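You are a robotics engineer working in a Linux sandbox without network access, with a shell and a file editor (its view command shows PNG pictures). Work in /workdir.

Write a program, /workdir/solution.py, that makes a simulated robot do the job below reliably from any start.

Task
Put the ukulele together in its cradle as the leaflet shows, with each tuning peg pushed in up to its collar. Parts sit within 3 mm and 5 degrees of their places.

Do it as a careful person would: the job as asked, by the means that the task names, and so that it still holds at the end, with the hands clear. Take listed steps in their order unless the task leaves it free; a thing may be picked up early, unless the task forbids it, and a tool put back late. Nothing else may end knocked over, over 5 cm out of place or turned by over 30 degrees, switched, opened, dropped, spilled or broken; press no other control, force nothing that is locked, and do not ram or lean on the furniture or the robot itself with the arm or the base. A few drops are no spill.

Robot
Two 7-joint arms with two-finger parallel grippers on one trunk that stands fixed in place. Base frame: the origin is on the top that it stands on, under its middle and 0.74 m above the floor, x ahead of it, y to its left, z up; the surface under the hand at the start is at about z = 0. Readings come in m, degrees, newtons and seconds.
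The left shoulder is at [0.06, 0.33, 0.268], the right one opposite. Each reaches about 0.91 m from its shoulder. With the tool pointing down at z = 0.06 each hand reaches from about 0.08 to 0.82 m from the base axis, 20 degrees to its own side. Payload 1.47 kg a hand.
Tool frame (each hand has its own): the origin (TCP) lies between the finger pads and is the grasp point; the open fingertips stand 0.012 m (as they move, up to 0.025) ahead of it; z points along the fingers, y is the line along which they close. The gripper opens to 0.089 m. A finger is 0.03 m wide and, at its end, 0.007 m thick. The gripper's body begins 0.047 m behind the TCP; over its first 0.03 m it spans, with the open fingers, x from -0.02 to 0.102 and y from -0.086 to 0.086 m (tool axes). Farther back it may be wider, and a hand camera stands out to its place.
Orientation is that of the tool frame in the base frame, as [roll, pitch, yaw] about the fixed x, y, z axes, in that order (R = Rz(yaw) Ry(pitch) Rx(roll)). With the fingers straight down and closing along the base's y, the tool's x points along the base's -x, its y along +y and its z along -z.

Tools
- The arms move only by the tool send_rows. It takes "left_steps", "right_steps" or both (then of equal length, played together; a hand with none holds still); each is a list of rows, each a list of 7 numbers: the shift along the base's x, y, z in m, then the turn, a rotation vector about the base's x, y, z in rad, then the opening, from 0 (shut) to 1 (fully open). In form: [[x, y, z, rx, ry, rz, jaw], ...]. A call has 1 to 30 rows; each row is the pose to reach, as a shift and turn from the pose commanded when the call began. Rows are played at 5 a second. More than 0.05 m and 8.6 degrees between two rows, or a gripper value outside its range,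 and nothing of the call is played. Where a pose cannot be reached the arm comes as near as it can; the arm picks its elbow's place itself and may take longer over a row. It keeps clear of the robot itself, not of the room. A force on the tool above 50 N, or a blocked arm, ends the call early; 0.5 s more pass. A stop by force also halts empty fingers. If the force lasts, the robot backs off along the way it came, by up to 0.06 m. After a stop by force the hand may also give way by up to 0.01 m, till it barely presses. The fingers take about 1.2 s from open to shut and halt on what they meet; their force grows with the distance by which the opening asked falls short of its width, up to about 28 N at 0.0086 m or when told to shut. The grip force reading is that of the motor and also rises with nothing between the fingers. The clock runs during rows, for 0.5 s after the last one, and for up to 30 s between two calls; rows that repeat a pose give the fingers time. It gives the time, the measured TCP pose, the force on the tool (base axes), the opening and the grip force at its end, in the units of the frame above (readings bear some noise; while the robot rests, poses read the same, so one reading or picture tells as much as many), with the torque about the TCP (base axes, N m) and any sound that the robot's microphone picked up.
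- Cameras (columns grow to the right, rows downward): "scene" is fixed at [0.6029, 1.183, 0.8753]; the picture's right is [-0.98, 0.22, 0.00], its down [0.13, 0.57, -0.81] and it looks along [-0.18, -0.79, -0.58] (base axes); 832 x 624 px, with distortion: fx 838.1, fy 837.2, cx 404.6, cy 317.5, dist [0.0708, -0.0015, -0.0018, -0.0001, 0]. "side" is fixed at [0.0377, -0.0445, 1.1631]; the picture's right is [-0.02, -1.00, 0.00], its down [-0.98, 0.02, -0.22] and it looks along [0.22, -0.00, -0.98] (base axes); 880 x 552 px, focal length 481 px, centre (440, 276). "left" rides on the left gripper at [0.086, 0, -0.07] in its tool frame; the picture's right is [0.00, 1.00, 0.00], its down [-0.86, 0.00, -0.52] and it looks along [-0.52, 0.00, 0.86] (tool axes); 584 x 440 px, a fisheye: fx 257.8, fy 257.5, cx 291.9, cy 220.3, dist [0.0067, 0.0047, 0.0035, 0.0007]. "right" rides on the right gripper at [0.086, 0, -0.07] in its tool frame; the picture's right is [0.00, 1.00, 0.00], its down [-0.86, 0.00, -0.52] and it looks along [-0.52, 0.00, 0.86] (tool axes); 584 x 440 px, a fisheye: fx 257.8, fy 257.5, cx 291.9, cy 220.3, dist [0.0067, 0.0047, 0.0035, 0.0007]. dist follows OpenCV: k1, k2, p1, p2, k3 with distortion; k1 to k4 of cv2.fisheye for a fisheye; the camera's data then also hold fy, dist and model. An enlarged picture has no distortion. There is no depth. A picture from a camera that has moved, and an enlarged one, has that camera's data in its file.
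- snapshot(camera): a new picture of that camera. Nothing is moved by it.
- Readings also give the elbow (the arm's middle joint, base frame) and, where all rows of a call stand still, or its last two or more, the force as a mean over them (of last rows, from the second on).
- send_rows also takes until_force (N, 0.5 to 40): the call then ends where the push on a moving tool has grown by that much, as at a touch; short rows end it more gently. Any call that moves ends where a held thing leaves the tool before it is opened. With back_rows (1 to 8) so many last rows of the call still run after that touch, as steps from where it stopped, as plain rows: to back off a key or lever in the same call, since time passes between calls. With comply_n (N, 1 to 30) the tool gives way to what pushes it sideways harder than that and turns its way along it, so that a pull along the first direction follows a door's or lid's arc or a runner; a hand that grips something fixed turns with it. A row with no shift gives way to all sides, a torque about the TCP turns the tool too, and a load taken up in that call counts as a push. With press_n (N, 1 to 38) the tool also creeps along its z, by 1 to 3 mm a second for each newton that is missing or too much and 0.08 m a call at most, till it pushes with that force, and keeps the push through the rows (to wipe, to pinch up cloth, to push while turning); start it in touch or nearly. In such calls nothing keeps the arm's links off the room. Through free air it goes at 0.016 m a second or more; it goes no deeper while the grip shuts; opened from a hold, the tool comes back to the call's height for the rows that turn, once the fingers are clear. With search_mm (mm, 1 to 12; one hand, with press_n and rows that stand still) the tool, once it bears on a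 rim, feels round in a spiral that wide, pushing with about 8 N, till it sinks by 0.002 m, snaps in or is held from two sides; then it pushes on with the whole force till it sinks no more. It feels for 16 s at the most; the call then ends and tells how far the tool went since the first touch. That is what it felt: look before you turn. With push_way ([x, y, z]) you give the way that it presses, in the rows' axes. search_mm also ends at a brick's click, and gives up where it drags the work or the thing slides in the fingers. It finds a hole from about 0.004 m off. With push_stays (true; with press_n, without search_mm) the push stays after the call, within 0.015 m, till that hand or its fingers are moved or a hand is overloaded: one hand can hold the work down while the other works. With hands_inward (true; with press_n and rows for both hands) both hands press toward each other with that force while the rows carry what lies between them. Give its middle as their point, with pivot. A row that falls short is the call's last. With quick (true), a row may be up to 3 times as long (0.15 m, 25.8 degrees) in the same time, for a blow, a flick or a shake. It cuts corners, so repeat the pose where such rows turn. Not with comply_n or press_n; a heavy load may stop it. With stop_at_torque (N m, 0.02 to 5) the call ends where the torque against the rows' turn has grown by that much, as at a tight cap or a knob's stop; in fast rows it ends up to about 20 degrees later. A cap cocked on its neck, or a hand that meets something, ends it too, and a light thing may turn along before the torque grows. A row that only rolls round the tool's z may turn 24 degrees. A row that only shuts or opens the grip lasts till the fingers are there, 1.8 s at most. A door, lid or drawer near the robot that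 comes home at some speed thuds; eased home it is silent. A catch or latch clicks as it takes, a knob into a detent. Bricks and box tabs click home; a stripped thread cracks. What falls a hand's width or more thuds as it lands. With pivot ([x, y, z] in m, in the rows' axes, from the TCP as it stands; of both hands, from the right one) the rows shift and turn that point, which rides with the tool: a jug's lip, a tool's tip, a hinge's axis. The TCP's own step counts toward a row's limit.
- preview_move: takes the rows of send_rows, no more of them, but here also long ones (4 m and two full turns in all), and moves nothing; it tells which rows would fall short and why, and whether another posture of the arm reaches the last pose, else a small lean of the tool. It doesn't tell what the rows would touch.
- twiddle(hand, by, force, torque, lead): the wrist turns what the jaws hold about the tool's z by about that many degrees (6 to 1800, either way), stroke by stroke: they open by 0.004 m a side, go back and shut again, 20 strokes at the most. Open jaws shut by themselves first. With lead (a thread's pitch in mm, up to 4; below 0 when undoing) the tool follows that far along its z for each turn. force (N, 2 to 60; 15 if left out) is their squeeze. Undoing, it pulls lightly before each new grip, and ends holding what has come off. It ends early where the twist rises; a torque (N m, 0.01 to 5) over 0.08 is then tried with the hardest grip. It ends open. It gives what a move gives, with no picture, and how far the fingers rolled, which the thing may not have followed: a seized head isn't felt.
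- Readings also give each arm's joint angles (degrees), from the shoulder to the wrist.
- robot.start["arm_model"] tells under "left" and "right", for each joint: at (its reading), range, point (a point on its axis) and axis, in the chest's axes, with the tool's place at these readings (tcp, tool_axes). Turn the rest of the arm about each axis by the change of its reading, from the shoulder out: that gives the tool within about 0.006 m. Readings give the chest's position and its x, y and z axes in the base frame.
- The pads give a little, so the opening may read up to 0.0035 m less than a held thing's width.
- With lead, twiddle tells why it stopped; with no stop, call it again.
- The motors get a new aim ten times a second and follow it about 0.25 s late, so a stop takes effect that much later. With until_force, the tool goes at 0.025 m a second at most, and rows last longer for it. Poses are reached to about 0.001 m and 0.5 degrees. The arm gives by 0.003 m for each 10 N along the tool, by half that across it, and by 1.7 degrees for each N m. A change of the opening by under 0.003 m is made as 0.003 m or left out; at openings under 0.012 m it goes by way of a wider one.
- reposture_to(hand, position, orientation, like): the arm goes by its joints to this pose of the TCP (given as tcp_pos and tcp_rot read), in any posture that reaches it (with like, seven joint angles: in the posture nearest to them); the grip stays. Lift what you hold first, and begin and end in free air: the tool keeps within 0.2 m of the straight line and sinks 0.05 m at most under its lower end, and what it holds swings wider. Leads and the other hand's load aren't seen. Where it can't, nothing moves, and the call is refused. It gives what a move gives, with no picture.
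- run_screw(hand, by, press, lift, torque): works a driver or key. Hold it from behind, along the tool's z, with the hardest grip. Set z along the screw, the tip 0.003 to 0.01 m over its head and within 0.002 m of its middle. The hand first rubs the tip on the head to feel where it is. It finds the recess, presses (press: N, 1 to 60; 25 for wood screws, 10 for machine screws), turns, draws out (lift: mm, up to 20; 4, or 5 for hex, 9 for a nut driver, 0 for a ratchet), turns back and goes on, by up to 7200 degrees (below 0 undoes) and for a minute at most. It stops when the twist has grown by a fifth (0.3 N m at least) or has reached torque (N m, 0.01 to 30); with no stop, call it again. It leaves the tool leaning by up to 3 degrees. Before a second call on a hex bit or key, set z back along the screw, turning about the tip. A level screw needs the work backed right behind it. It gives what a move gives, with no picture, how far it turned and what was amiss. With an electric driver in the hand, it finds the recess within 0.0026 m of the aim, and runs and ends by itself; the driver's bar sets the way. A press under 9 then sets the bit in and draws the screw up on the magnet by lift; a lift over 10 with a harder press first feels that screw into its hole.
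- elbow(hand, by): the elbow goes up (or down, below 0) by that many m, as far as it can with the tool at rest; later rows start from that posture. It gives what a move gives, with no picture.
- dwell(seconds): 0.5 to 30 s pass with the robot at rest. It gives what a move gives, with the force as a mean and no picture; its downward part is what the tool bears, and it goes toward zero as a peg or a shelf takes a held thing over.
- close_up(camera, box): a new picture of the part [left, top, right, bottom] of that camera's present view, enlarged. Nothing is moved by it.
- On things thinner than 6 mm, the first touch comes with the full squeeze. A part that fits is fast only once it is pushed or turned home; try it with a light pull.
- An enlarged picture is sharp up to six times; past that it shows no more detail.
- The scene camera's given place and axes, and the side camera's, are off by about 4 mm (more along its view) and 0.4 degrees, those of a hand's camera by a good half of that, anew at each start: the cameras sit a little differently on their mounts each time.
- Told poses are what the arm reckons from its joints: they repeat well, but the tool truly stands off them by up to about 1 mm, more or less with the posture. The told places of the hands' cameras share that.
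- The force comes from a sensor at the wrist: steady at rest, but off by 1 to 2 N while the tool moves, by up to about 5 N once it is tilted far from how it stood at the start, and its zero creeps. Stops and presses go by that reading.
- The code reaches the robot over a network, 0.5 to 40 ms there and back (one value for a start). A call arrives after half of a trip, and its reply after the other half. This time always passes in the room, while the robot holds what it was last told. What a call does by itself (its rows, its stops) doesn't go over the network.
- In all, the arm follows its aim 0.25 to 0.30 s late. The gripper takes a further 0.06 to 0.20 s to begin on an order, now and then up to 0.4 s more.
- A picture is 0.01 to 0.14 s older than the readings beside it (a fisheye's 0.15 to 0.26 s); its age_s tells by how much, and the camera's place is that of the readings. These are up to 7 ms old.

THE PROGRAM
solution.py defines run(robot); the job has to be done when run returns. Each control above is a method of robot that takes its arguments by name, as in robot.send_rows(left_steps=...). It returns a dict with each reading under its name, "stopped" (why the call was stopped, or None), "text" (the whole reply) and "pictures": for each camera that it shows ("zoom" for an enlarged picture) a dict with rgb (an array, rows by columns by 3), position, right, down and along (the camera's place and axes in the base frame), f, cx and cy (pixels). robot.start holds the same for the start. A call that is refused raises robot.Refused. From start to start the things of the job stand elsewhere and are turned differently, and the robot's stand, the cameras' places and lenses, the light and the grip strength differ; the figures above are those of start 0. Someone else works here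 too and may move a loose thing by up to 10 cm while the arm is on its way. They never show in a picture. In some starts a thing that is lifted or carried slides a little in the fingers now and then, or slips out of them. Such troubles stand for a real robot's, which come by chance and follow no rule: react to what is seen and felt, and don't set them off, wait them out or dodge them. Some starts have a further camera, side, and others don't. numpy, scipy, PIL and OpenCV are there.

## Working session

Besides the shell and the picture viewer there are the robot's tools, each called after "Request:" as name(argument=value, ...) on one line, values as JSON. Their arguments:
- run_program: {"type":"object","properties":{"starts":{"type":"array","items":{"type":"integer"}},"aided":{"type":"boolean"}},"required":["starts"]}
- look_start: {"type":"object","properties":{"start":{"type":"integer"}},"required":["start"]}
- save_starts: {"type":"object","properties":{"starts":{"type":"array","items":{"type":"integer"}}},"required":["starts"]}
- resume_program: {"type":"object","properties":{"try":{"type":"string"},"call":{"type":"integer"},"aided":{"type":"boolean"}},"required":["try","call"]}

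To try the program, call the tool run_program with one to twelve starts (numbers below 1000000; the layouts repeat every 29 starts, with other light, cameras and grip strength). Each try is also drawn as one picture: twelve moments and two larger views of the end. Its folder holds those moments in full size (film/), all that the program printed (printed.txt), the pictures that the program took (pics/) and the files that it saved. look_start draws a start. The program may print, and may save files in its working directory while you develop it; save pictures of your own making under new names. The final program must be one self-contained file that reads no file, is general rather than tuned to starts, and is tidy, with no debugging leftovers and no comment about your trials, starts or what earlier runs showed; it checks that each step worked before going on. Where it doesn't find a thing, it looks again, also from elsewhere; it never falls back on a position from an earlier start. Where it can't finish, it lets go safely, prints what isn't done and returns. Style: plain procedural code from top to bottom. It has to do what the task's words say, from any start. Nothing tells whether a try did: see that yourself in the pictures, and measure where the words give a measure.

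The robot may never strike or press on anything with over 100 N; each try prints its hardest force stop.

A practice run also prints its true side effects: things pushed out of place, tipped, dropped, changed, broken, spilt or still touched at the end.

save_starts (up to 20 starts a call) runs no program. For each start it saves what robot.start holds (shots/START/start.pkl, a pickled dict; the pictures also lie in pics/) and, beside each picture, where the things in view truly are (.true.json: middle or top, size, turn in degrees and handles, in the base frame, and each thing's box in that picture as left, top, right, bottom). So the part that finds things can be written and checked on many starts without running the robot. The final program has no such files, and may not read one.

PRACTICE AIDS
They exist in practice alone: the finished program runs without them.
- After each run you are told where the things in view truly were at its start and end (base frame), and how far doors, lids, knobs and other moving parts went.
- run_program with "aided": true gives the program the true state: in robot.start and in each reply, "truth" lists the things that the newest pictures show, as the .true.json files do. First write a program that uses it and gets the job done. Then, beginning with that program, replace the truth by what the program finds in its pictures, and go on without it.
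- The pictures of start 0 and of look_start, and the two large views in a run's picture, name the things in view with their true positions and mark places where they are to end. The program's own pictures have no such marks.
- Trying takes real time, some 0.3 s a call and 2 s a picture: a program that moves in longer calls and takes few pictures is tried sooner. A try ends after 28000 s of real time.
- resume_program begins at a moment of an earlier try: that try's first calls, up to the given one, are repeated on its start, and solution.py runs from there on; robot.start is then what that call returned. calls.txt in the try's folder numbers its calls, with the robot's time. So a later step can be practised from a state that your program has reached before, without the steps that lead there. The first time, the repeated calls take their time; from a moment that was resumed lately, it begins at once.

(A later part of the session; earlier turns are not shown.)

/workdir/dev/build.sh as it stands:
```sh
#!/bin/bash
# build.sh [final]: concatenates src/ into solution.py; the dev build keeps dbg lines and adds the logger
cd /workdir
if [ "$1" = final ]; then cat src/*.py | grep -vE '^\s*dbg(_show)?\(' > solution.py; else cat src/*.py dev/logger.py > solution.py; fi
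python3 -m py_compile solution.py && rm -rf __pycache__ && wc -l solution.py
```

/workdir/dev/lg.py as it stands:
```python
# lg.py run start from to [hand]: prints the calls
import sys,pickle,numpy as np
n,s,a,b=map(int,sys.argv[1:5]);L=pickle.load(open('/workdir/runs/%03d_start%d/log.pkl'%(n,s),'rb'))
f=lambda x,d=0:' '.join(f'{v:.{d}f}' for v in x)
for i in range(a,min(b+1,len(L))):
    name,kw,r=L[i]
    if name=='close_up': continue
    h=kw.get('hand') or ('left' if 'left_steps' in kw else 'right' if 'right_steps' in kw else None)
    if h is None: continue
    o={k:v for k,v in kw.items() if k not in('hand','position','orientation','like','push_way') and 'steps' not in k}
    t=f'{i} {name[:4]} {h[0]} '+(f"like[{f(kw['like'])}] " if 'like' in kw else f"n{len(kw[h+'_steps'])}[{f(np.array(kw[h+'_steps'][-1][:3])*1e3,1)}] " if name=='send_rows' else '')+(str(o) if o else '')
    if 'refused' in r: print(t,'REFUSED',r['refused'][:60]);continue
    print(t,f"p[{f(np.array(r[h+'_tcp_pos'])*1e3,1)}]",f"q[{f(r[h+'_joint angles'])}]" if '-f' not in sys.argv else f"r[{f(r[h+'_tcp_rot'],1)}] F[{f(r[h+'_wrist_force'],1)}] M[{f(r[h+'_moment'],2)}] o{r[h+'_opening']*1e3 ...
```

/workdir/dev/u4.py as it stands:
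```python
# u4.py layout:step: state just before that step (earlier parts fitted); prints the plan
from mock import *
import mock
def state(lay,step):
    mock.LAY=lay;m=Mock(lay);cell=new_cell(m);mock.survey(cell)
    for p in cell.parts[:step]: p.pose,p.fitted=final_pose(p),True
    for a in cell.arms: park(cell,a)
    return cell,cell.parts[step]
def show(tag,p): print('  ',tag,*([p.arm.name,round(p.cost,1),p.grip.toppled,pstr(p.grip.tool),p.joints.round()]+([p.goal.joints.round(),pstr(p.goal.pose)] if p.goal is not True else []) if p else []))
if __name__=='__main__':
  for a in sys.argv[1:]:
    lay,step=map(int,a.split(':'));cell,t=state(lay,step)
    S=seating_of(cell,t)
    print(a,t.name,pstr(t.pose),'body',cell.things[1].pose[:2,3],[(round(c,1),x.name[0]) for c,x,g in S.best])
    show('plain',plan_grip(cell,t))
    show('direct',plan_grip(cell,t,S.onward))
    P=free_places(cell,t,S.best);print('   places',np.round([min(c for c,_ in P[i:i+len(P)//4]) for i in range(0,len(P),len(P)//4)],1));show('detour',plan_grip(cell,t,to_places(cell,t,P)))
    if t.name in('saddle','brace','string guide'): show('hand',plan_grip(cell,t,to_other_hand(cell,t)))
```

```bash
cd /workdir; cat src/f_room.py src/e_arm.py; cd dev; ./d.sh 40 329 405 540 | cut -c1-220
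```

```text
# ---------------------------------------------------------------- keeping clear

SAFE_HEIGHT = 0.105
# Balls (x, y, z, radius) that cover shoulder, forearm, wrist and hand of the right arm; the left is its mirror image.
LINK_BALLS = [np.array(balls) * MM for balls in (
    [(0, 0, 0, 60), (0, 80, 0, 62), (0, 65, 90, 58), (0, 0, 130, 55), (0, 0, 210, 60)],
    [(0, 0, 0, 58), (0, -80, 0, 55), (-78, -70, 70, 55), (-78, 0, 80, 52), (-78, 0, 140, 50), (-78, 0, 200, 48)],
    [(0, -50, -85, 42), (0, -60, 0, 48), (0, 0, 0, 50)],
    [(-76, 0, -23, 50), (-76, 0, 37, 48), (-76, 0, 87, 48), (-76, 0, 127, 50)])]


def fingertip(opening):
    """How far the fingertips stand ahead of the TCP, in mm; the fingers swing on links."""
    return np.sqrt(55 ** 2 - (opening / 2 - 9.035) ** 2) - 30.04


@functools.lru_cache(maxsize=None)
def gripper_model(width, spare=0.0, margin=0.0):
    """The gripper in its tool frame, with the room its fingers sweep as they open from width by spare mm a side."""
    tip = max(fingertip(width), fingertip(width + 2 * spare)) + margin
    root, inner, outer = fingertip(width + 2 * spare) - 38, width / 2 - margin, width / 2 + spare + margin
    pieces = [solid(corners(both(15 + margin), (side * inner, side * (outer + 7)), (root, tip))
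                    + corners(both(9 + margin), [side * (outer + 13)], (root, tip - 19)), False) for side in both(1)]
    pieces += [solid(corners(both(19), (side * inner, side * (outer + 17)), [root])
                     + corners(both(19), [side * (outer + 42)], (root - 23, -77))
                     + corners(both(19), [0], (-62, -77)), False) for side in both(1)]
    pieces += [solid(corners(both(20), both(47), [-47]) + corners(both(38), both(50), (-110, -150)), False),
               block((0, 104), both(16), (-125, -53), False), block((-55, 0), both(16), (-110, -72), False)]
    return model_of(pieces)


def stand_model(arms):
    """What is fixed of the robot: the camera pole with its foot and clamp, and the pedestals of the arms."""
    pieces = [turned([(53, 0), (53, 45), (40, 85)], drawn=False), block((-80, 72), both(28), (85, 122), False),
              solid(circle(18, (0, 0, 120)) + circle(18, (-180, 0, 760)), False)]
    pieces += [turned([(80, -5), (80, 270)], arm.shoulder * [1, 1, 0] / MM, drawn=False) for arm in arms]
    return model_of(pieces)


def distance_to(model, points):
    """How far points in a model's frame lie outside its solids (a little less than the true distance)."""
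    listed = points.reshape(-1, 3).T
    distances = [(planes[:, :3] @ listed + planes[:, 3:]).max(axis=0) for planes in model.solids]
    return np.min(distances, axis=0).reshape(points.shape[:-1])


def outside_box(kind, pose, points):
    planes = kind.model.box @ inv(pose)
    return (planes[:, :3] @ points.reshape(-1, 3).T + planes[:, 3:]).max(axis=0).reshape(points.shape[:-1])


def hand_balls(arm, opened=False):
    """Balls (centre and radius, in the tool frame) that cover the gripper and its load."""
    half = (FULL_OPENING if opened else arm.opening) / 2
    balls = [(85, 0, -75, 25), (50, 0, -100, 25), (-35, 0, -90, 25), (0, 0, -75, 45)]
    balls += [ball for side in both(1) for ball in ((0, side * (half + 16), -52, 30), (0, side * (half + 4), 0, 22))]
    balls = np.array(balls) * MM
    if arm.load:
        points = apply(arm.hold, thinned(arm.load.kind.model.skin, 20 * MM))
        balls = np.vstack([balls, np.c_[points, np.full(len(points), 12 * MM)]])
    return balls


def all_balls(arm, joints, hand):
    """Centres, for each set of joints, and radii of the balls that cover the arm's links, then of the hand's."""
    groups = zip([*LINK_BALLS, hand], *link_frames(arm, joints))
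    centres = [balls[:, :3] * [1, arm.signs[0], 1] @ turning.transpose(0, 2, 1) + place[:, None]
               for balls, turning, place in groups]
    return np.concatenate(centres, axis=1), np.vstack([*LINK_BALLS, hand])[:, 3]


def other_arm(cell, arm):
    return cell.arms[arm is cell.arms[0]]


def room_in_walls(cell, centres, radii, aloft):
    """How far balls are from the walls, the leaflet and the things on the table."""
    x, y, z = np.moveaxis(centres, -1, 0)
    gaps = [cell.far[0] - x, y - cell.near[1], z - (0.065 if aloft else 0.025)]
    gaps += [distance_to(thing.kind.model, apply(inv(thing.pose), centres)) for thing in named(cell, "leaflet")]
    gaps += [outside_box(thing.kind, thing.pose, centres) - 0.01 for thing in named(cell, "body") + named(cell, "neck")]
    return (np.min(gaps, axis=0) - radii).min(axis=1)


def room(cell, arm, joints, beside, aloft=False):
    """The clearance of the arm for each set of joints: from the robot itself, and from the room.

    beside lists postures of the other arm. Fingers and load count only where they have to stay aloft.
    """
    other, links = other_arm(cell, arm), slice(None if aloft else sum(map(len, LINK_BALLS)))
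    centres, radii = all_balls(arm, joints, hand_balls(arm)[:None if aloft else 4])
    theirs, their_radii = all_balls(other, beside, hand_balls(other, opened=beside is other.parked))
    apart = cdist(theirs.reshape(-1, 3), centres.reshape(-1, 3)) - np.tile(their_radii, len(theirs))[:, None]
    robot = np.minimum(apart.min(axis=0).reshape(len(centres), -1) - 0.02, distance_to(cell.stand, centres))
    robot[:, :5] = 1
    own_shoulder = (norm(centres[:, 11:, None] - centres[:, None, :5]) - radii[:5]).min(axis=2)
    robot[:, 11:] = np.minimum(robot[:, 11:], own_shoulder)
    return np.array([(robot - radii).min(axis=1), room_in_walls(cell, centres[:, links], radii[links], aloft)])


def room_aloft(cell, arm, joints):
    return room(cell, arm, joints, other_arm(cell, arm).joints, True).min(axis=0)


def bend_between(first, second):
    """How different two postures are, in degrees; near the upright, only the sum of joints 1 and 3 counts."""
    change = np.asarray(second) - first
    return norm(np.stack([change[..., 0] + change[..., 2], norm(change * [0.3, 1, 0.3, 1, 1, 1, 1])], axis=-1))


def best_posture(cell, arm, pose, like=None, beside=None, spacing=4):
    """The joint angles that reach the pose most comfortably, as (cost, joints); the cost is infinite if none do."""
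    joints = postures(arm, pose, spacing)
    if not len(joints):
        return np.inf, None
    if beside is None:
        other = other_arm(cell, arm)
        beside = other.joints if other.load else other.parked
    robot, walls = room(cell, arm, joints, beside)
    # With its forearm rolled over, the arm swings its elbow out by itself, so it needs room for that.
    for rolled in joints[:, 4] > 125, joints[:, 4] < -125:
        walls[rolled] = walls[rolled].min(initial=1)
    clear = np.minimum(robot, walls)
    cost = np.abs(joints[:, [2, 4]]).sum(axis=1) / 120 + np.maximum(0, joints[:, 3] - 125) / 25
    cost += 3 * (np.abs(joints[:, 4]) > 100) + np.maximum(0, np.abs(joints[:, [2, 6]]) - [50, 145]).sum(axis=1) / 30
    cost += np.where(clear < 0.002, np.inf, np.maximum(0, 1.7 - clear / 0.025) ** 2)
    best = np.argmin(cost if like is None else cost + bend_between(like, joints) / 20)
    return cost[best], joints[best]


def way_cost(cell, arm, start, end):
    """What it costs to go straight from one set of joint angles to another; infinite if the way is not clear."""
    clear = room_aloft(cell, arm, np.linspace(start, end, 4 + int(np.abs(end - start).max() / 5)))
    if clear.min() < min(0.015, clear[0] - 0.003, clear[-1] - 0.003):
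        return np.inf
    return 1 + np.abs(end - start).max() / 180 + 60 * max(0, min(0.04, clear[0], clear[-1]) - clear.min())


# ---------------------------------------------------------------- the arms

UPPER_ARM = np.array([0.0525, 0.0, 0.293])
FOREARM = np.array([-0.0775, 0.0, 0.3425])
WRIST_TO_TOOL = np.array([-0.076, 0.0, 0.247])
# How far the joints stay from both ends of their ranges; upper arm and hand are kept from leaning far back.
JOINT_MARGINS = np.array([(35, -35), (66, -4), (12, -12), (4, -10), (15, -15), (55, -4), (8, -8)])
FULL_OPENING = 89.0
POINTING_DOWN = np.diag([-1.0, 1.0, -1.0, 1.0])


def spins(axis, angles):
    """Rotation matrices about one axis, for many angles in rad."""
    matrices, (i, j) = np.tile(np.eye(3), (len(angles), 1, 1)), PLANES[axis]
    matrices[:, i, i] = matrices[:, j, j] = np.cos(angles)
    matrices[:, j, i] = np.sin(angles)
    matrices[:, i, j] = -matrices[:, j, i]
    return matrices


def wrapped(angles):
    return (angles + np.pi) % (2 * np.pi) - np.pi


def link_frames(arm, joints):
    """The axes and the origins of shoulder, forearm, wrist, hand and tool."""
    q = (np.atleast_2d(joints) * arm.signs * DEG).T
    shoulder = spins("z", q[0]) @ spins("y", q[1])
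    upper = shoulder @ spins("z", q[2])
    fore = upper @ spins("y", q[3])
    rolled = fore @ spins("z", q[4])
    hand = rolled @ spins("y", q[5])
    elbow = arm.shoulder + upper @ UPPER_ARM
    wrist = elbow + fore @ FOREARM
    return ((shoulder, fore, rolled, hand, hand @ spins("z", q[6] + np.pi)),
            (arm.shoulder[None], elbow, wrist, wrist, wrist + hand @ WRIST_TO_TOOL))


def tool_for(arm, joints):
    axes, places = link_frames(arm, joints)
    return np.r_[np.c_[axes[-1][0], places[-1][0]], [[0, 0, 0, 1]]]


def postures(arm, pose, spacing):
    """Sets of joint angles, in degrees, that put the tool at the pose."""
    q7 = np.arange(-172, 173, spacing) * DEG
    hand = pose[:3, :3] @ spins("z", -q7 - np.pi)
    reach = (pose[:3, 3] - arm.shoulder) @ hand - WRIST_TO_TOOL
    cosine = (norm(reach) ** 2 - UPPER_ARM @ UPPER_ARM - FOREARM @ FOREARM) / (2 * norm(UPPER_ARM) * norm(FOREARM))
    q4 = np.arccos(np.clip(cosine, -1, 1)) + np.arccos(unit(UPPER_ARM) @ unit(FOREARM))
    span = spins("y", -q4) @ UPPER_ARM + FOREARM
    sine = -reach[:, 1] / span[:, 0]
    keep = np.flatnonzero((np.abs(cosine) < 0.96) & (np.abs(sine) < 1))
    if not len(keep):
        return np.zeros((0, 7))
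    q5 = np.concatenate([np.arcsin(sine[keep]), np.pi - np.arcsin(sine[keep])])
    q4, q7, hand, reach, span = (value[np.tile(keep, 2)] for value in (q4, q7, hand, reach, span))
    q6 = np.arctan2(span[:, 0] * np.cos(q5), span[:, 2]) - np.arctan2(reach[:, 0], reach[:, 2])
    upper = hand @ spins("y", -q6) @ spins("z", -q5) @ spins("y", -q4)
    q1 = np.arctan2(upper[:, 1, 2], upper[:, 0, 2])
    q2 = np.arccos(np.clip(upper[:, 2, 2], -1, 1))
    q3 = np.arctan2(upper[:, 2, 1], -upper[:, 2, 0])
    joints = np.vstack([np.c_[q1, q2, q3, q4, q5, q6, q7], np.c_[q1 + np.pi, -q2, q3 + np.pi, q4, q5, q6, q7]])
    joints = wrapped(joints * arm.signs) / DEG
    return joints[np.all((joints > arm.limits[:, 0]) & (joints < arm.limits[:, 1]), axis=1)]


[405] held 0.75 [-0.66 0.95 -0.23 0.56 -0.26 -0.09]
[407] SAYS heard: thud
[407] SAYS stopped (right hand): the held thing left the tool
[407] TROUBLE the neck slipped out of the fingers @ install/install/bring_to_seat/step_aside/travel/fly/swing/take_readings
[422] still there? 0.0 [0.0 0.0]
[422] found neck [(0.76, [548.0, -156.0, 30.0]), (0.31, [567.0, -152.0, 20.0]), (0.21, [543.0, -44.0, 26.0])]
[422] plan neck
[434] resting [0.27 0.29 0.46 0.24 0.72 0.24 0.31 0.36]
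[434] locate neck 0.72 [555.55 -293.42 19.43][124.01 -0.29 86.65] moved [0.91 0.24]
[434] plan neck
[434] ways [3.7 2.74 1.83 1.16 0.8 0.63 0.35 0.58 0.56 0.67 0.92 1.6 2.57 7.96 12.56 15.95 16.23 15.25 14.38 14.66 15.12 15.18 12.91 9.18]
[434] drag neck right 0.91 [-39.93 2.34 0.0] [555.99 -158.24 65.46][-180.0 0.0 -93.35]
[439] SAYS stopped in row 24 (right hand): touch
[441] dragged [0.7 1.7 0.2] [516.3 -156.1 58.4][179.9 0.1 -93.2]
[459] still there? 0.24 [14.07 6.76]
[459] found neck [(0.71, [544.0, -156.0, 28.0]), (0.39, [566.0, -153.0, 24.0]), (0.27, [548.0, -178.0, 37.0])]
[459] plan neck
[459] ways [3.14 2.18 1.36 1.1 1.82 2.34 2.1 2.5 2.08 1.34 1.83 2.82 4.12 10.53 16.13 19.31 19.85 19.44 18.45 19.14 19.17 18.16 14.65 8.97]
[459] drag neck right 0.99 [-28.94 27.61 0.0] [550.76 -157.28 59.95][180.0 0.0 -88.66]
[467] SAYS stopped in row 27 (right hand): touch
[469] dragged [1.5 0.2 3.3] [521.8 -129.8 49.8][-179.8 0.1 -88.6]
[480] still there? 0.76 [10.78 17.78]
[480] plan neck left toppled 8.59 0.76 56.1 65.1 [208.0 -0.0 -30.21][-0.0 0.0 0.0] [66.0 36.0 -24.0 110.0 -1.0 23.0 140.0]
[493] resting [0.48 0.27 0.32 0.34 0.29 0.31 0.72 0.44]
[493] locate neck 0.72 [526.47 -272.65 9.96][161.59 1.2 91.13] moved [2.87 0.87]
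[493] plan neck left toppled 8.31 0.76 56.1 65.1 [208.0 -0.0 -30.21][-0.0 0.0 0.0] [64.0 35.0 -22.0 111.0 -1.0 23.0 140.0]
[495] SAYS every row is in reach
[499] grasped 56.0 56.1 [-0.7 0.7 3.0]
[501] held 0.74 [-1.18 0.19 2.37 0.5 0.48 -0.17]
[503] REFUSED reposture_to it found no way there; nothing moved
[506] REFUSED reposture_to it found no way there; nothing moved
[512] plan neck
[512] TROUBLE the left arm cannot pass the neck on @ install/install/fetch/pick_up/hand_over/balk
[512] TROUBLE the left arm cannot reach @ stand_clear/set_down/travel/balk
[512] TROUBLE the left arm cannot reach @ stand_clear/set_down/travel/balk
[512] TROUBLE the left arm cannot reach @ stand_clear/set_down/travel/balk
[512] TROUBLE the left arm cannot reach @ stand_clear/set_down/travel/balk
[512] TROUBLE the left arm cannot reach @ stand_clear/set_down/travel/balk
[512] TROUBLE the left arm cannot reach @ stand_clear/set_down/travel/balk
[512] TROUBLE the left arm cannot reach @ stand_clear/set_down/travel/balk
[512] TROUBLE the left arm cannot reach @ stand_clear/set_down/travel/balk
[512] TROUBLE the left arm cannot reach @ stand_clear/set_down/travel/balk
[512] TROUBLE the left arm cannot reach @ stand_clear/set_down/travel/balk
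[513] SAYS the left forearm leant on something, up to 74 N
[513] SAYS stopped in row 5 (left hand): the arm was blocked (forearm on something outside)
[514] SAYS the left forearm leant on something, up to 11 N
[515] SAYS the left forearm leant on something, up to 11 N
[517] real 1051.15 cpu 175.91 MB 549
```

```bash
cd /workdir/dev; cat st.py; ls ../runs/040_start329 ../runs/040_start329/film; python3 lg.py 40 329 499 517 | cut -c1-330
```

```text
from u4 import *
import mock,pickle
def saved(run,s,call=None):
    S=pickle.load(open('/workdir/runs/%03d_start%d/states.pkl'%(run,s),'rb'));k=max(c for c in S if call is None or c<=call);z=pickle.loads(S[k])
    cell,_=state(s%29,0)
    for t,d in zip(cell.things,z['things']): vars(t).update(d)
    vars(cell).update(z['cell']);cell.bare=np.round(cell.bare.astype(float),2)
    return cell,next((p for p in cell.parts if not p.fitted),None)
def before(run,s,step):
    S=pickle.load(open('/workdir/runs/%03d_start%d/states.pkl'%(run,s),'rb'))
    return saved(run,s,next(k for k in sorted(S) if sum(bool(t.get('fitted')) for t in pickle.loads(S[k])['things'][4:])==step))
../runs/040_start329:
calls.txt
dbg.txt
film
film.png
log.pkl
pics
printed.txt
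show.pkl
solution.py
states.pkl

../runs/040_start329/film:
00_0s.png
01_37s.png
02_59s.png
03_92s.png
04_167s.png
05_207s.png
06_311s.png
07_392s.png
08_543s.png
09_746s.png
10_833s.png
11_944s.png
499 send l n3[0.0 0.0 0.0]  p[513.0 -64.9 35.0] q[62 35 -20 111 -4 23 142] 
500 send l n8[0.1 -0.3 30.4]  p[512.7 -64.8 64.6] q[63 31 -21 111 -4 26 141] 
502 send l n6[-0.2 0.1 84.5]  p[513.0 -65.0 149.7] q[65 22 -23 108 -6 37 141] 
503 repo l like[-66 -11 81 103 2 59 -0]  REFUSED it found no way there; nothing moved
504 repo l like[-0 6 29 106 -2 48 70]  p[577.1 55.5 301.4] q[3 6 26 106 -1 48 70] 
505 repo l like[-66 -11 81 103 2 59 -0]  p[584.1 163.6 358.0] q[-64 -9 80 104 0 59 1] 
506 repo l like[-76 32 92 118 6 49 -7]  REFUSED it found no way there; nothing moved
507 repo l like[-70 12 86 111 3 54 -3]  p[577.6 176.2 287.5] q[-69 10 85 111 4 54 -4] 
508 repo l like[-76 32 92 118 6 49 -7]  p[555.0 166.7 264.4] q[-76 32 92 118 6 49 -7] 
509 repo l like[-88 73 103 133 12 39 -15]  p[505.0 165.7 355.1] q[-88 72 103 133 12 39 -15] 
510 repo l like[-66 94 81 142 3 14 -13]  p[452.1 12.7 199.9] q[-66 93 81 142 4 14 -13] 
512 send l n3[0.1 -0.0 0.1]  p[452.0 13.6 200.0] q[-66 93 81 142 4 14 -13] 
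513 send l n11[-0.2 0.3 -200.1] {'until_force': 3} p[451.9 13.2 117.8] q[-65 100 71 137 0 17 -22] stopped in row 5 (left hand): the arm was blocked 
514 send l n3[0.0 0.0 0.0]  p[451.6 13.1 117.9] q[-65 100 71 137 0 17 -23] 
515 send l n7[0.3 39.7 -0.1]  p[452.3 52.9 117.1] q[-72 97 70 138 0 23 -23] 
516 send l n5[0.1 -0.1 66.2]  p[452.1 52.7 183.1] q[-73 93 78 142 3 22 -16] 
517 send r n3[0.0 -0.1 -0.0]  p[363.3 -330.2 512.5] q[0 -22 -0 90 0 112 -0] 
```

View /workdir/runs/040_start329/film.png

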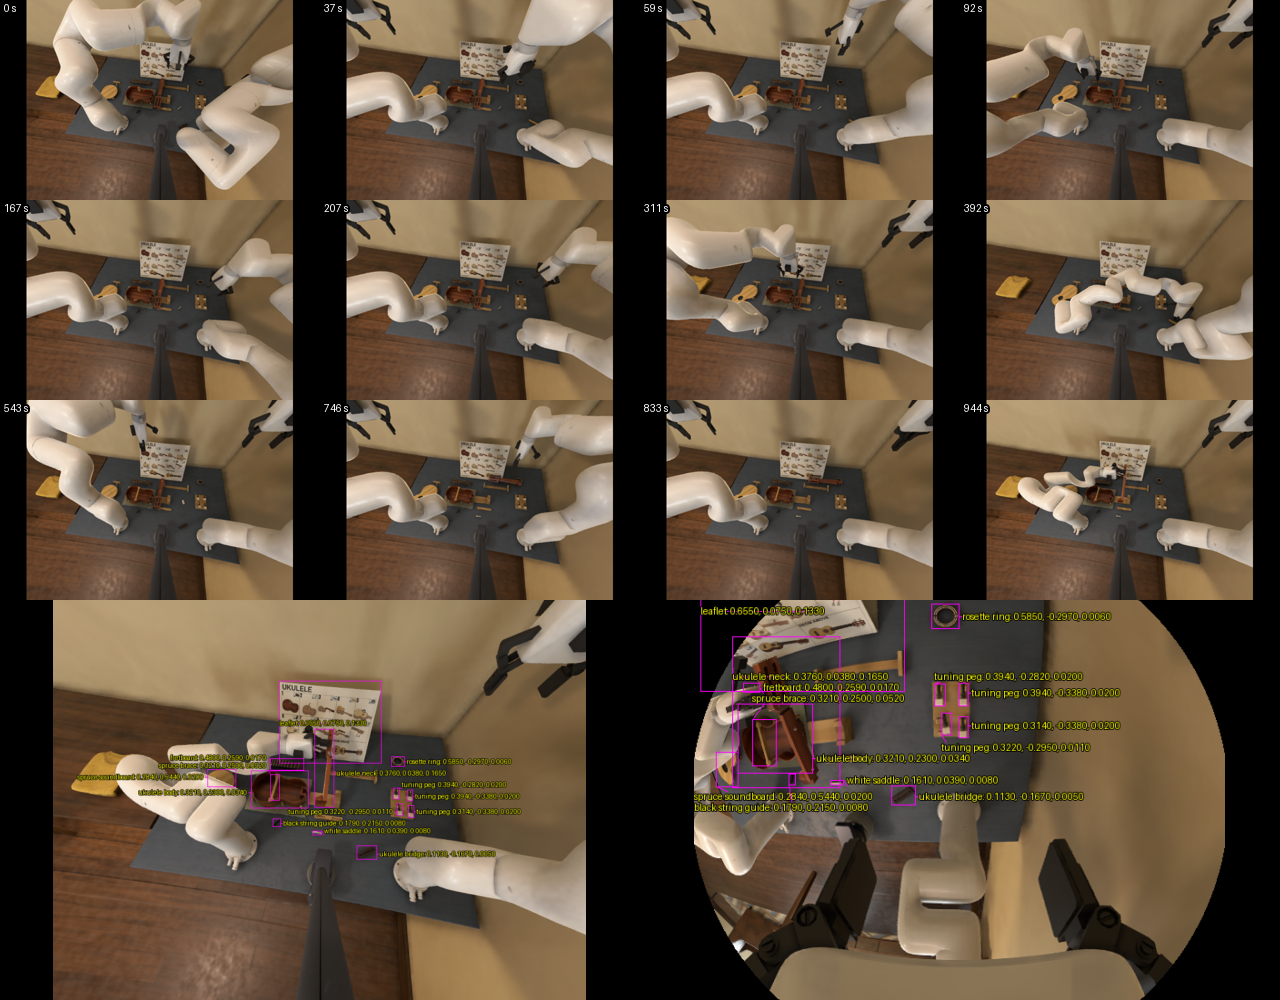

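```bash
cd /workdir/dev; cat u4.py | head -40; cat logger.py; cat resume.py; cat u21.py; cat mk.sh
```

```text
# u4.py layout:step: state just before that step (earlier parts fitted); prints the plan
from mock import *
import mock
def state(lay,step):
    mock.LAY=lay;m=Mock(lay);cell=new_cell(m);mock.survey(cell)
    for p in cell.parts[:step]: p.pose,p.fitted=final_pose(p),True
    for a in cell.arms: park(cell,a)
    return cell,cell.parts[step]
def show(tag,p): print('  ',tag,*([p.arm.name,round(p.cost,1),p.grip.toppled,pstr(p.grip.tool),p.joints.round()]+([p.goal.joints.round(),pstr(p.goal.pose)] if p.goal is not True else []) if p else []))
if __name__=='__main__':
  for a in sys.argv[1:]:
    lay,step=map(int,a.split(':'));cell,t=state(lay,step)
    S=seating_of(cell,t)
    print(a,t.name,pstr(t.pose),'body',cell.things[1].pose[:2,3],[(round(c,1),x.name[0]) for c,x,g in S.best])
    show('plain',plan_grip(cell,t))
    show('direct',plan_grip(cell,t,S.onward))
    P=free_places(cell,t,S.best);print('   places',np.round([min(c for c,_ in P[i:i+len(P)//4]) for i in range(0,len(P),len(P)//4)],1));show('detour',plan_grip(cell,t,to_places(cell,t,P)))
    if t.name in('saddle','brace','string guide'): show('hand',plan_grip(cell,t,to_other_hand(cell,t)))


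# development wrapper
import pickle as _pk, time as _time, traceback as _tb
_LOG, _TXT, _SHOW = [], [], []


def _fmt(x):
    if isinstance(x, (np.ndarray, float, np.floating)) or (isinstance(x, tuple) and x and isinstance(x[0], (float, np.floating))):
        return str(np.round(x, 2).tolist()).replace(', ', ' ')
    return str(x)


def dbg(*a):
    _TXT.append('[%d] ' % (len(_LOG) - 1) + ' '.join(map(_fmt, a)))


def dbg_show(tag, views, model, pose, screens):
    names = {id(k.model): n for n, k in KINDS.items()}; names[id(CRADLE)] = 'cradle'
    _SHOW.append((len(_LOG) - 1, tag, [(v.call, v.pose.copy()) for v in views], names[id(model)], pose, [(names[id(m)], p) for m, p in screens if id(m) in names]))


def pstr(T):
    return _fmt(T[:3, 3] / MM) + _fmt(Rotation.from_matrix(T[:3, :3]).as_euler('xyz', degrees=True))


_picture = picture


def picture(*a, **k):
    v = _picture(*a, **k); v.call = len(_LOG) - 1
    return v


class _Proxy:
    def __init__(self, robot):
        self._r = robot; self.start = robot.start; self.Refused = robot.Refused
        _LOG.append(('start', {}, {k: v for k, v in robot.start.items() if k != 'pictures'}))

    def __getattr__(self, name):
        def call(**kw):
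            try:
                r = getattr(self._r, name)(**kw)
            except self._r.Refused as e:
                _LOG.append((name, kw, {'refused': str(e)})); dbg('REFUSED', name, e); raise
            _LOG.append((name, kw, {k: v for k, v in r.items() if k != 'pictures'}))
            if name != 'close_up':
                for l in r['text'].split('\n'):
                    if not l.startswith(('clock:', 'left_', 'right_', 'chest ', 'left joints', 'right joints', 'head pan', 'stops so far', 'hardest press')): dbg('SAYS', l.split('; the commanded')[0].replace('the force on the tool changed by as much as was asked','touch')[:170])
            return r
        return call


_STATES = {}
_install = install


def install(cell, part):
    _STATES[len(_LOG) - 1] = _pk.dumps(dict(things=[{k: getattr(t, k) for k in ('pose', 'strayed', 'fitted', 'home', 'hardest_push') if hasattr(t, k)} for t in cell.things],
        arms=[dict(mount=a.mount, table=a.table, jaw=a.jaw) for a in cell.arms], cell=dict(near=cell.near, far=cell.far, bare=cell.bare.astype('f4'))))
    return _install(cell, part)


_run = run


def run(robot):
    t0 = _time.time(); c0 = _time.process_time()
    try:
        _run(_Proxy(robot))
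    except Exception:
        dbg(_tb.format_exc()); raise
    finally:
        dbg('real', _time.time() - t0, 'cpu', _time.process_time() - c0, 'MB', __import__('resource').getrusage(0).ru_maxrss // 1024)
        _pk.dump(_LOG, open('log.pkl', 'wb')); _pk.dump(_SHOW, open('show.pkl', 'wb')); _pk.dump(_STATES, open('states.pkl', 'wb')); open('dbg.txt', 'w').write('\n'.join(_TXT) + '\n')
# resume.py run start call [steps]: dev build that restores the cell of that moment and does so many more steps
import sys,pickle,base64,zlib,subprocess,numpy as np
n,s,c=map(int,sys.argv[1:4]);steps=int(sys.argv[4]) if len(sys.argv)>4 else 1;d='/workdir/runs/%03d_start%d/'%(n,s)
L=pickle.load(open(d+'log.pkl','rb'));S=pickle.load(open(d+'states.pkl','rb'));k=max(x for x in S if x<=c);z=pickle.loads(S[k])
nf=sum(bool(t.get('fitted')) for t in z['things']);z0=next(y for y in (pickle.loads(S[x]) for x in sorted(S)) if sum(bool(t.get('fitted')) for t in y['things'])==nf)
z['first']=next(t['pose'] for t in z0['things'] if t.get('fitted') is False or t.get('fitted') is np.False_);z['start']={k:L[0][2][k] for k in('arm_model','chest position')}
subprocess.run(['/workdir/dev/build.sh'])
open('/workdir/solution.py','a').write(f'''

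_Z = _pk.loads(__import__('zlib').decompress(__import__('base64').b64decode({base64.b64encode(zlib.compress(pickle.dumps(z)))!r})))
_new_cell, _assemble = new_cell, assemble


def new_cell(robot):
    robot.start = dict(robot.dwell(seconds=0.5), **_Z['start']); _LOG[0][2].update(_Z['start'])
    cell = _new_cell(robot)
    for t, d in zip(cell.things + cell.arms, _Z['things'] + _Z['arms']): vars(t).update(d)
    vars(cell).update(_Z['cell']); cell.bare = np.round(cell.bare.astype(float), 2)
    for a in cell.arms: a.aim, a.jaw = a.tool, a.opening
    p = next(p for p in cell.parts if not p.fitted); p.taken_from, p.strayed = [_Z['first']], True
    return cell


def survey(cell): pass
_pers = persevere


def persevere(cell, action, *a):
    n = [0]
    def act(*b):
        n[0] += 1
        if n[0] > 8: raise KeyError("enough")
        return action(*b)
    return _pers(cell, act, *a)


def assemble(cell):
    stand_clear(cell)
    if {steps}: install_missing(cell, [p for p in cell.parts if not p.fitted][:{steps}])
    else: _assemble(cell)
''')
print('resume call',c-sum('refused' in x[2] for x in L[:c+1]),'state',k)
# random flat drops: u21.py seed count [names]
from u20 import *
rng=np.random.default_rng(int(W[0]))
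STEP={'brace':0,'neck':1,'soundboard':2,'rosette':3,'bridge':4,'saddle':5,'string guide':6,'fretboard':7,'peg':8}
RUNS=[(27,s) for s in(204,209,211,217,225)]
drags=[0];_d=drag_clear
def drag_clear(c,t): drags[0]+=1;mock.OUT.append('DRAG');_d(c,t)
mock.drag_clear=drag_clear
for i in range(int(W[1])):
    name=rng.choice([w.replace('_',' ') for w in W[2:]] or list(STEP));r=RUNS[rng.integers(len(RUNS))];cell,t=before(*r,STEP[name]+(rng.integers(4) if name=='peg' else 0));K=t.kind
    O=np.vstack([apply(p,m.skin) for m,p in screens_for(cell,t)]+[cell.stand.skin]);B=KDTree(cell.bare[:,:2])
    for _ in range(3000):
        u=rng.random();c=centre_of(t)*u+(1-u)*apply(final_pose(t),K.middle)+rng.normal(0,.05,3);roll=rng.choice(range(0,360,K.topple or 360));yaw=rng.uniform(0,360)
        pose=lying_flat(K,shift(*c)@turn('z',yaw)@turn('x',roll)@shift(*-K.middle));sk=apply(pose,thinned(K.model.skin,.004))
        b=apply(inv(cell.things[1].pose),c);plate=-.135<b[0]<.128 and abs(b[1])<.096
        if plate: pose=shift(z=.007)@pose;sk[:,2]+=.007
        if outside_box(K,pose,O[O[:,2]>.0075*plate]).min()>0 and (plate or B.query(sk[:,:2])[0].max()<.02) and not(plate and abs(b[1])<.055 and abs(b[0])<.12): break
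    else: continue
    go(f'{W[0]}.{i} {r[1]} {name} {(apply(pose,K.middle)/MM).round().tolist()} yaw {yaw:.0f} roll {roll}',cell,t,pose)
#!/bin/bash
cd /workdir/dev; (python3 mock.py 0 "$@" & python3 mock.py 1 "$@"; wait) > /workdir/tmp/mock.txt 2>&1; grep -vE "^The uku|^Stopped" /workdir/tmp/mock.txt | sort -n | cut -c1-230 | tail -40
```

```bash
cd /workdir; cat src/h_survey.py; grep -n "def named" -A8 src/*.py; grep -n "def screens_for" -A12 src/*.py; cat dev/mock.py; cat dev/u20.py
```

```text
# ---------------------------------------------------------------- the survey

LOOKOUTS = {"left": [(0.42, 0.1, 180), (0.24, 0.08, 150), (0.3, 0.14, 60), (0.42, 0.42, 180)],
            "right": [(0.45, -0.12, 180), (0.24, -0.1, 210), (0.17, -0.06, 100), (0.52, -0.34, 180), (0.3, -0.42, 160)]}


def named(cell, name):
    return [thing for thing in cell.things if thing.name == name and not thing.strayed]


def screens_for(cell, *subjects):
    """The models and poses of all known things but the subjects."""
    screens = [(thing.kind.model, thing.pose) for thing in cell.things
               if not thing.strayed and all(thing is not each for each in subjects)]
    return screens + [(CRADLE, body.home @ shift_mm(z=-1.5)) for body in named(cell, "body") if body.home is not None]


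def centre_of(thing):
    return apply(thing.pose, thing.kind.middle)


def levelled(pose, height):
    return shift(*pose[:2, 3], height) @ turn("z", np.arctan2(pose[1, 0], pose[0, 0]) / DEG)


def table_shows(views, points):
    """For each view and point, how much the picture looks like bare table there; not a number if it is out of view."""
    shares = []
    for view in views:
        spots = pixels(view, points)
        alike = likeness(view, colours_at(view.image, spots[None])[0], TABLE)
        shares.append(np.where(in_picture(view, spots) & (spots[:, 1] < 0.93 * len(view.image)), alike, np.nan))
    return np.array(shares)


def shown_bare(views, points):
    return np.nan_to_num(table_shows(views, points)).max(axis=0) >= 0.4


def measure_table(cell):
    """Note the bare parts of the table and its extent; walls stand along its far and right edges."""
    grid = np.array(corners(np.arange(-0.2, 1.0, 0.01), np.arange(-0.9, 0.9, 0.01), [0]))
    shares = table_shows(cell.views, grid)
    bare = np.nansum(shares, axis=0) > 0.3 * np.isfinite(shares).sum(axis=0)
    bare = cv2.morphologyEx(bare.reshape(120, 180).astype(np.uint8), cv2.MORPH_OPEN, np.ones((5, 5))).ravel() > 0
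    cell.near, cell.far = np.percentile(grid[bare, :2], [0.3, 99.7], axis=0)
    cell.bare = grid[np.all(np.isnan(shares), axis=0) < (np.nan_to_num(shares).max(axis=0) > 0.5) & bare]


def sweep(cell):
    """Take fresh views of the whole table; after the first time, from places that vary."""
    scatter, cell.views = np.array([0.025, 0.025, 12]) * bool(cell.views), []
    for arm in cell.arms:
        park(cell, other_arm(cell, arm))
        for x, y, heading in LOOKOUTS[arm.name]:
            dx, dy, veer = cell.chance.uniform(-scatter, scatter)
            varied = looking(x + dx, y + dy, 0.42, heading + veer)
            travel(cell, arm, varied if best_posture(cell, arm, varied)[0] < 3 else looking(x, y, 0.42, heading))
            cell.views.append(picture(cell, arm))


def circle_over(cell, arms, points):
    """Views of the points from three sides, taken by whichever of the arms gets there best."""
    tours = []
    for arm in arms:
        stops = []
        for side in (60, 180, 300):
            options = []
            for veer, x, y in itertools.product((0, -25, 25), *[(0, -0.05, 0.05, -0.14, 0.14)] * 2):
                pose = looking(*points.mean(axis=0)[:2] + (x, y), 0.26, side + veer)
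                options.append((best_posture(cell, arm, pose)[0] + abs(veer) / 50 + 20 * np.hypot(x, y), pose))
            stops.append(cheapest(options))
        tours.append((sum(cost for cost, _ in stops), arm, stops))
    _, arm, stops = cheapest(tours)
    park(cell, other_arm(cell, arm))
    del cell.views[sum(map(len, LOOKOUTS.values())):-9]
    for _, pose in stops:
        travel(cell, arm, pose)
        cell.views.append(picture(cell, arm, points))
    return cell.views[-len(stops):]


def calibrate_cameras(cell, body):
    if body.strayed:
        raise RuntimeError("the body is nowhere to be seen")
    for arm in cell.arms[::-1]:
        views = circle_over(cell, [arm], apply(body.pose, body.kind.hull))
        arm.mount, seen = calibrate(BODY_ON_PLATE, body.pose, views)
        body.pose = body.home = levelled(seen, body.pose[2, 3])
        for view in cell.views:
            view.pose = view.told @ view.arm.mount
        score = edge_score(BODY_ON_PLATE, seen, views)
        dbg("calibrated", arm.name, score, pstr(arm.mount), pstr(seen))
        if score < 0.6:
            raise RuntimeError("the body is not where it seemed to be")


def could_rest(cell, kind, pose, screens, leeway=0.01):
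    """Whether a thing could lie so: on the table or on something known, but not inside it or the robot's stand."""
    middle, aloft = apply(pose, kind.middle), lowest(kind, pose) > 0.03
    barred = [(cell.stand, np.eye(4))] + [(each.kind.model, each.pose) for each in named(cell, "leaflet")]
    nearest, nearest_barred = (min((distance_to(model, apply(inv(place), middle)) for model, place in group), default=1)
                               for group in (screens, barred))
    on_table = np.all((cell.near < middle[:2]) & (middle[:2] < cell.far))
    return on_table and -leeway < nearest < (0.03 if aloft else np.inf) and nearest_barred > (0.03 if aloft else 0.002)


def find(cell, things, views, fallen=False, least=0.35):
    """Give each of some like things a place where the views show such a thing; doubtful places get a closer look."""
    first, kind, screens = things[0], things[0].kind, screens_for(cell, *things)

    def rated(score, pose):
        return 0.1 * min(misses_at(cell, first.name, apply(pose, kind.middle)), 2.5) - score, pose

    found = search(kind, views, screens, fallen)
    found, checked = by_cost(rated(score, pose) for score, pose in found if could_rest(cell, kind, pose, screens)), []
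    dbg("found", first.name, [(round(float(-cost), 2), (apply(pose, kind.middle) / MM).round().tolist()) for cost, pose in found[:len(things) + 2]])
    for cost, pose in found[:len(things) + 3]:
        if first.host and -0.6 < cost < -0.15 and sum(other < -0.6 for other, _ in checked) < len(things):
            with contextlib.suppress(RuntimeError):
                close = circle_over(cell, cell.arms, apply(pose, kind.hull))
                seen = resting_pose(kind, pose, close, screens)
                shown = views_of(apply(seen.pose, kind.middle), close, screens)
                credit = 1 if shown and could_rest(cell, kind, seen.pose, screens, 0) else 0.6
                cost, pose = rated(credit * seen.score * colour_score(kind, seen.pose, close) ** 0.2, seen.pose)
                dbg("closer", seen.score, -cost, pstr(pose))
                dbg_show("closer", close, kind.model, pose, screens)
        if all(norm(apply(pose - other, kind.middle)) > 0.01 for _, other in checked):
            checked.append((cost, pose))
    for thing, (cost, pose) in zip(things, by_cost(checked)):
        if -cost > least:
            thing.pose, thing.strayed = pose if thing.host else levelled(pose, kind.lies[0][2, 3]), False
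            guess = guess_of(kind.model, thing.pose, spread(2, 3) if thing.host else spread((3, 3, 0.2), (0.1, 0.1, 2)))
            thing.pose = fit([guess], views_of(centre_of(thing), views, ())[:5] or views, screens, 3)[0].pose


def survey(cell):
    """Look over the whole table, calibrate the hand cameras on the body, and note where everything lies."""
    sweep(cell)
    measure_table(cell)
    dbg("table", cell.near, cell.far)
    for name in KINDS:
        things, views = [thing for thing in cell.things if thing.name == name], cell.views
        for rack in named(cell, "rack") if name == "peg" else ():
            views = circle_over(cell, cell.arms, apply(rack.pose, rack.kind.hull * 1.3))
            find(cell, [rack], views, least=0.2)
        find(cell, things, views, least=0.35 if things[0].host else 0.2)
        if name == "body":
            calibrate_cameras(cell, *things)


def find_again(cell, thing):
    """Look for a thing where it was last, then round about, then all over the table; it may lie on the ukulele."""
    if thing.pose is not None:
        around = centre_of(thing) * [1, 1, 0] + corners(both(0.12), both(0.12), [0])
        views = circle_over(cell, cell.arms, around)
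        seen, = refit([guess_of(thing.kind.model, thing.pose, spread(3, 4))], views, screens_for(cell, thing))
        dbg("still there?", seen.score, gap(seen.pose, thing.pose))
        if seen.score > SURE + 0.1 * misses_at(cell, thing.name, centre_of(thing)):
            thing.pose, thing.strayed = seen.pose, False
        else:
            find(cell, [thing], views, fallen=True, least=SURE)
    if thing.strayed:
        sweep(cell)
        find(cell, [thing], list(cell.views), fallen=True)
    if thing.strayed:
        raise RuntimeError(f"the {thing.name} is nowhere to be seen")


def miss(cell, thing, message):
    """Note that a thing is not where it was thought to be, and give up the present attempt."""
    thing.strayed = True
    cell.misses.append((thing.name, centre_of(thing)))
    raise RuntimeError(message)


def misses_at(cell, name, point):
    return sum(other == name and norm(place - point) < 0.015 for other, place in cell.misses)


src/h_survey.py:7:def named(cell, name):
src/h_survey.py-8-    return [thing for thing in cell.things if thing.name == name and not thing.strayed]
src/h_survey.py-9-
src/h_survey.py-10-
src/h_survey.py-11-def screens_for(cell, *subjects):
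src/h_survey.py-12-    """The models and poses of all known things but the subjects."""
src/h_survey.py-13-    screens = [(thing.kind.model, thing.pose) for thing in cell.things
src/h_survey.py-14-               if not thing.strayed and all(thing is not each for each in subjects)]
src/h_survey.py-15-    return screens + [(CRADLE, body.home @ shift_mm(z=-1.5)) for body in named(cell, "body") if body.home is not None]
src/h_survey.py:11:def screens_for(cell, *subjects):
src/h_survey.py-12-    """The models and poses of all known things but the subjects."""
src/h_survey.py-13-    screens = [(thing.kind.model, thing.pose) for thing in cell.things
src/h_survey.py-14-               if not thing.strayed and all(thing is not each for each in subjects)]
src/h_survey.py-15-    return screens + [(CRADLE, body.home @ shift_mm(z=-1.5)) for body in named(cell, "body") if body.home is not None]
src/h_survey.py-16-
src/h_survey.py-17-
src/h_survey.py-18-def centre_of(thing):
src/h_survey.py-19-    return apply(thing.pose, thing.kind.middle)
src/h_survey.py-20-
src/h_survey.py-21-
src/h_survey.py-22-def levelled(pose, height):
src/h_survey.py-23-    return shift(*pose[:2, 3], height) @ turn("z", np.arctan2(pose[1, 0], pose[0, 0]) / DEG)
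# kinematic stand-in for the robot, with perfect vision: checks planning on all layouts.  mock.py half [layouts] [-v]
from t7 import *
from tab import truth
for _f in sorted(glob.glob('/workdir/src/[e-z]*.py')): exec(compile(open(_f).read(),_f,'exec'))
import time,traceback,warnings;warnings.simplefilter('ignore')
VERB='-v' in sys.argv
OUT=[]
def dbg(*a):
    t=' '.join(str(np.round(x,2).tolist()) if isinstance(x,(np.ndarray,float)) else str(x) for x in a)
    if VERB: print(t[:200])
    if a[0]=='plan' and len(a)>2 and not sys._getframe(2).f_locals.get('looked',1): pass
    elif a[0]=='plan' and len(a)>2: OUT.append(f"{a[1][:3]}:{a[2][0]}{'' if a[3] in (True,'seat') else '*'+str(a[3])[:1]}{a[4]:.0f}")
    elif a[0]=='stance' and a[2]>5: OUT.append(f'/{a[1][0]}{a[2]:.0f}')
    elif a[0] in ('TROUBLE','plan'): OUT.append("<"+t.replace("TROUBLE ","").replace("install/","").replace("fetch/","")+">")
def dbg_show(*a): pass
class Refused(Exception): pass
class Mock:
    Refused=Refused
    def __init__(s,n):
        s.start=pickle.load(open(f'/workdir/shots/{n}/start.pkl','rb'));s.r={k:v for k,v in s.start.items() if k.startswith(HANDS)};s.n=0;s.held={}
    def put(s,h,T,q):
        s.r[h+'_tcp_pos']=T[:3,3].tolist();s.r[h+'_tcp_rot']=Rotation.from_matrix(T[:3,:3]).as_euler('xyz',degrees=True);s.r[h+'_joint angles']=q
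    def arm(s,h): return s.cell.arms[HANDS.index(h)]
    def dwell(s,**k): s.n+=1;return dict(s.r)
    def preview_move(s,**k): return dict(text='every row is in reach')
    def reposture_to(s,hand,position,orientation,like):
        s.n+=1;T=shift(*position);T[:3,:3]=Rotation.from_euler('xyz',orientation,degrees=True).as_matrix();s.put(hand,T,like);return dict(s.r)
    def send_rows(s,**k):
        s.n+=1;st=None
        for h in HANDS:
            if h+'_steps' not in k: continue
            a=s.arm(h);R=np.array(k[h+'_steps']);assert len(R)<=30
            d=np.diff(np.vstack([np.zeros(7),R]),axis=0);assert norm(d[:,:3]).max()<=.05 and norm(d[:,3:6]).max()<=8.6*DEG
            T=a.aim;ld=a.load
            if ld is not None and 'until_force' in k:
                P=T@a.hold;S=min((p for _,p in seats_of(ld)),key=lambda p:gap(p,P)[1]);w=S[:3,0] if ld.name=='peg' else -UP;o=(P-S)[:3,3]@w
                if gap(S,P)[0]<15 and o>0: T=shift(*-w*o)@T
                T=shift(z=max(0,-apply(P,ld.kind.hull)[:,2].min()))@T
            J=postures(a,T,0.5)
            if not len(J) or bend_between(a.joints,J).min()>100: st='mock: falls short'
            else: s.put(h,T,J[norm(J-a.joints).argmin()])
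            s.r[h+'_opening']=R[-1,6]*.089 if R[-1,6]>0 else s.held.get(h,0)*1e-3
            if R[-1,6]>0: s.held.pop(h,None)
        return dict(s.r,stopped=st)
def true_pose(t):
    n=NAMES[t['name']];k=KINDS[n];yaw=t['yaw']+(90 if n in('brace','bridge','saddle','string guide','peg') else 0);R=turn('z',yaw)
    if n in('saddle','string guide','brace') and t['tilt']>60: R=R@turn('x',90)
    if n=='saddle' and LAY in (1,27): R=turn('z',88)@turn('x',90) if LAY==27 else turn('z',63.3)@turn('x',-90)
    if n=='peg' and .0135<t['centre'][2]<.0195:
        b=[x for x in truth(LAY) if x['name']=='ukulele body'][0]['centre'];R=R@turn('x',40*np.sign(t['centre'][1]-b[1]+.54))
    if n=='leaflet': return shift(*t['centre'][:2])@R@shift(0,-.0965)
    return shift(*t['centre'])@R@shift(*-k.middle)
def survey(cell):
    cell.robot.cell=cell;tr=truth(LAY);b=[t for t in tr if t['name']=='ukulele body'][0]['centre']
    sweep(cell)
    for t in tr:
        th=[x for x in cell.things if x.name==NAMES[t['name']] and x.pose is None]
        if th: th[0].pose=true_pose(t)
    for x in cell.things:
        if x.name=='rack': x.pose=shift(b[0]+.035,b[1]-.54,.0045)
        if x.name=='holder': x.pose=shift(b[0]-.0855,b[1]-.2305,.012)@turn('z',-90)
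        if x.name=='body': x.pose=x.home=shift(b[0],b[1],.06)@turn('z',-90)
    cell.things=[x for x in cell.things if x.pose is not None]
    for x in cell.things: x.strayed=False
    cell.near=np.array([-.06,b[1]-.755]);cell.far=np.array([b[0]+.45,b[1]+.47])
    g=np.array(corners(np.arange(-6,int(cell.far[0]*100))/100,np.arange(int(cell.near[1]*100),int(cell.far[1]*100))/100,[0]))
    occ=np.vstack([apply(p,thinned(m.skin,.008)) for m,p in screens_for(cell)]+[corners([b[0]+.155],np.arange(b[1]-.42,b[1]+.12,.005),[0])])
    from scipy.spatial import cKDTree
    cell.bare=g[(cKDTree(occ[:,:2]).query(g[:,:2])[0]>.008)&(cdist(g[:,:2],[(0,0),(.06,.33),(.06,-.33)]).min(1)>.065)]
    for a in cell.arms[::-1]: circle_over(cell,[a],apply(named(cell,'body')[0].pose,KINDS['body'].hull))
    circle_over(cell,cell.arms,apply(named(cell,'rack')[0].pose,KINDS['rack'].hull))
def picture(*a,**k): return None
def locate(*a,**k): pass
def clutter(*a): return 0
def refit(g,*a): return [altered(x,score=1) for x in g]
def squeeze(cell,arms,peg,distance,most,post=None): glide(cell,arms[0],shift(*way_in(peg)*min(distance,still_out(peg))*MM)@arms[0].aim)
def sight_seat(*a,**k): pass
_set_jaw=set_jaw
def set_jaw(cell,arm,opening):
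    f=sys._getframe(1).f_locals
    if opening==0 and 'width' in f: cell.robot.held[arm.name]=f['width']
    _set_jaw(cell,arm,opening)
if os.path.exists('/workdir/dev/mock_extra.py'): exec(open('/workdir/dev/mock_extra.py').read())
if __name__=='__main__':
  lays=[int(a) for a in sys.argv[2:] if a.isdigit()] or range(29)
  for LAY in lays[int(sys.argv[1])::2]:
    OUT.clear();t0=time.time();m=Mock(LAY)
    try: run(m)
    except Exception: print(traceback.format_exc()[-600:])
    print(LAY,f'{time.time()-t0:.0f}s',m.n,' '.join(k for k,_ in itertools.groupby(OUT))[:400],flush=True)
# mock recovery of dropped parts: u20.py case...
import sys;W=[a for a in sys.argv[1:] if a[0]!='-']
from st import *
import mock
def go(tag,cell,t,pose):
    for p in cell.parts: p.workers=cell.arms
    t.taken_from=[t.pose];t.pose=pose;t.strayed=False;mock.OUT.clear();t0=time.time();r='ok'
    try: persevere(cell,install,t)
    except RuntimeError as e: r='FAIL '+str(e)
    print(tag,r,f'{time.time()-t0:.0f}s',' '.join(k for k,_ in itertools.groupby(mock.OUT))[:300],flush=True)
def P(p,e):
    T=shift_mm(*p);T[:3,:3]=Rotation.from_euler('xyz',e,degrees=True).as_matrix();return T
if __name__=='__main__':
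  for w in W:
    if w=='208': go(w,*before(27,208,1),P([243.65,64.09,14.33],[167.98,2.87,-80.87]))
    if w=='230': go(w,*before(27,230,7),P([421.39,126.28,8.06],[166.9,-1.64,-97.11]))
    if w=='223': go(w,*before(27,223,7),P([394,85,5.4],[0,0,-89]))
    if w=='bri': c,t=before(27,211,4);go(w,c,t,shift(z=.0)@lying_flat(t.kind,shift_mm(289,294)@turn('z',35)@turn('x',270)@shift(*-t.kind.middle)))
    if w=='ros': c,t=before(27,217,3);go(w,c,t,lying_flat(t.kind,shift_mm(287,-152)@turn('z',134)@shift(*-t.kind.middle)))
    if w=='lean': c,t=before(27,230,3);go(w,c,t,pickle.load(open('/workdir/tmp/ring.pkl','rb')))
```

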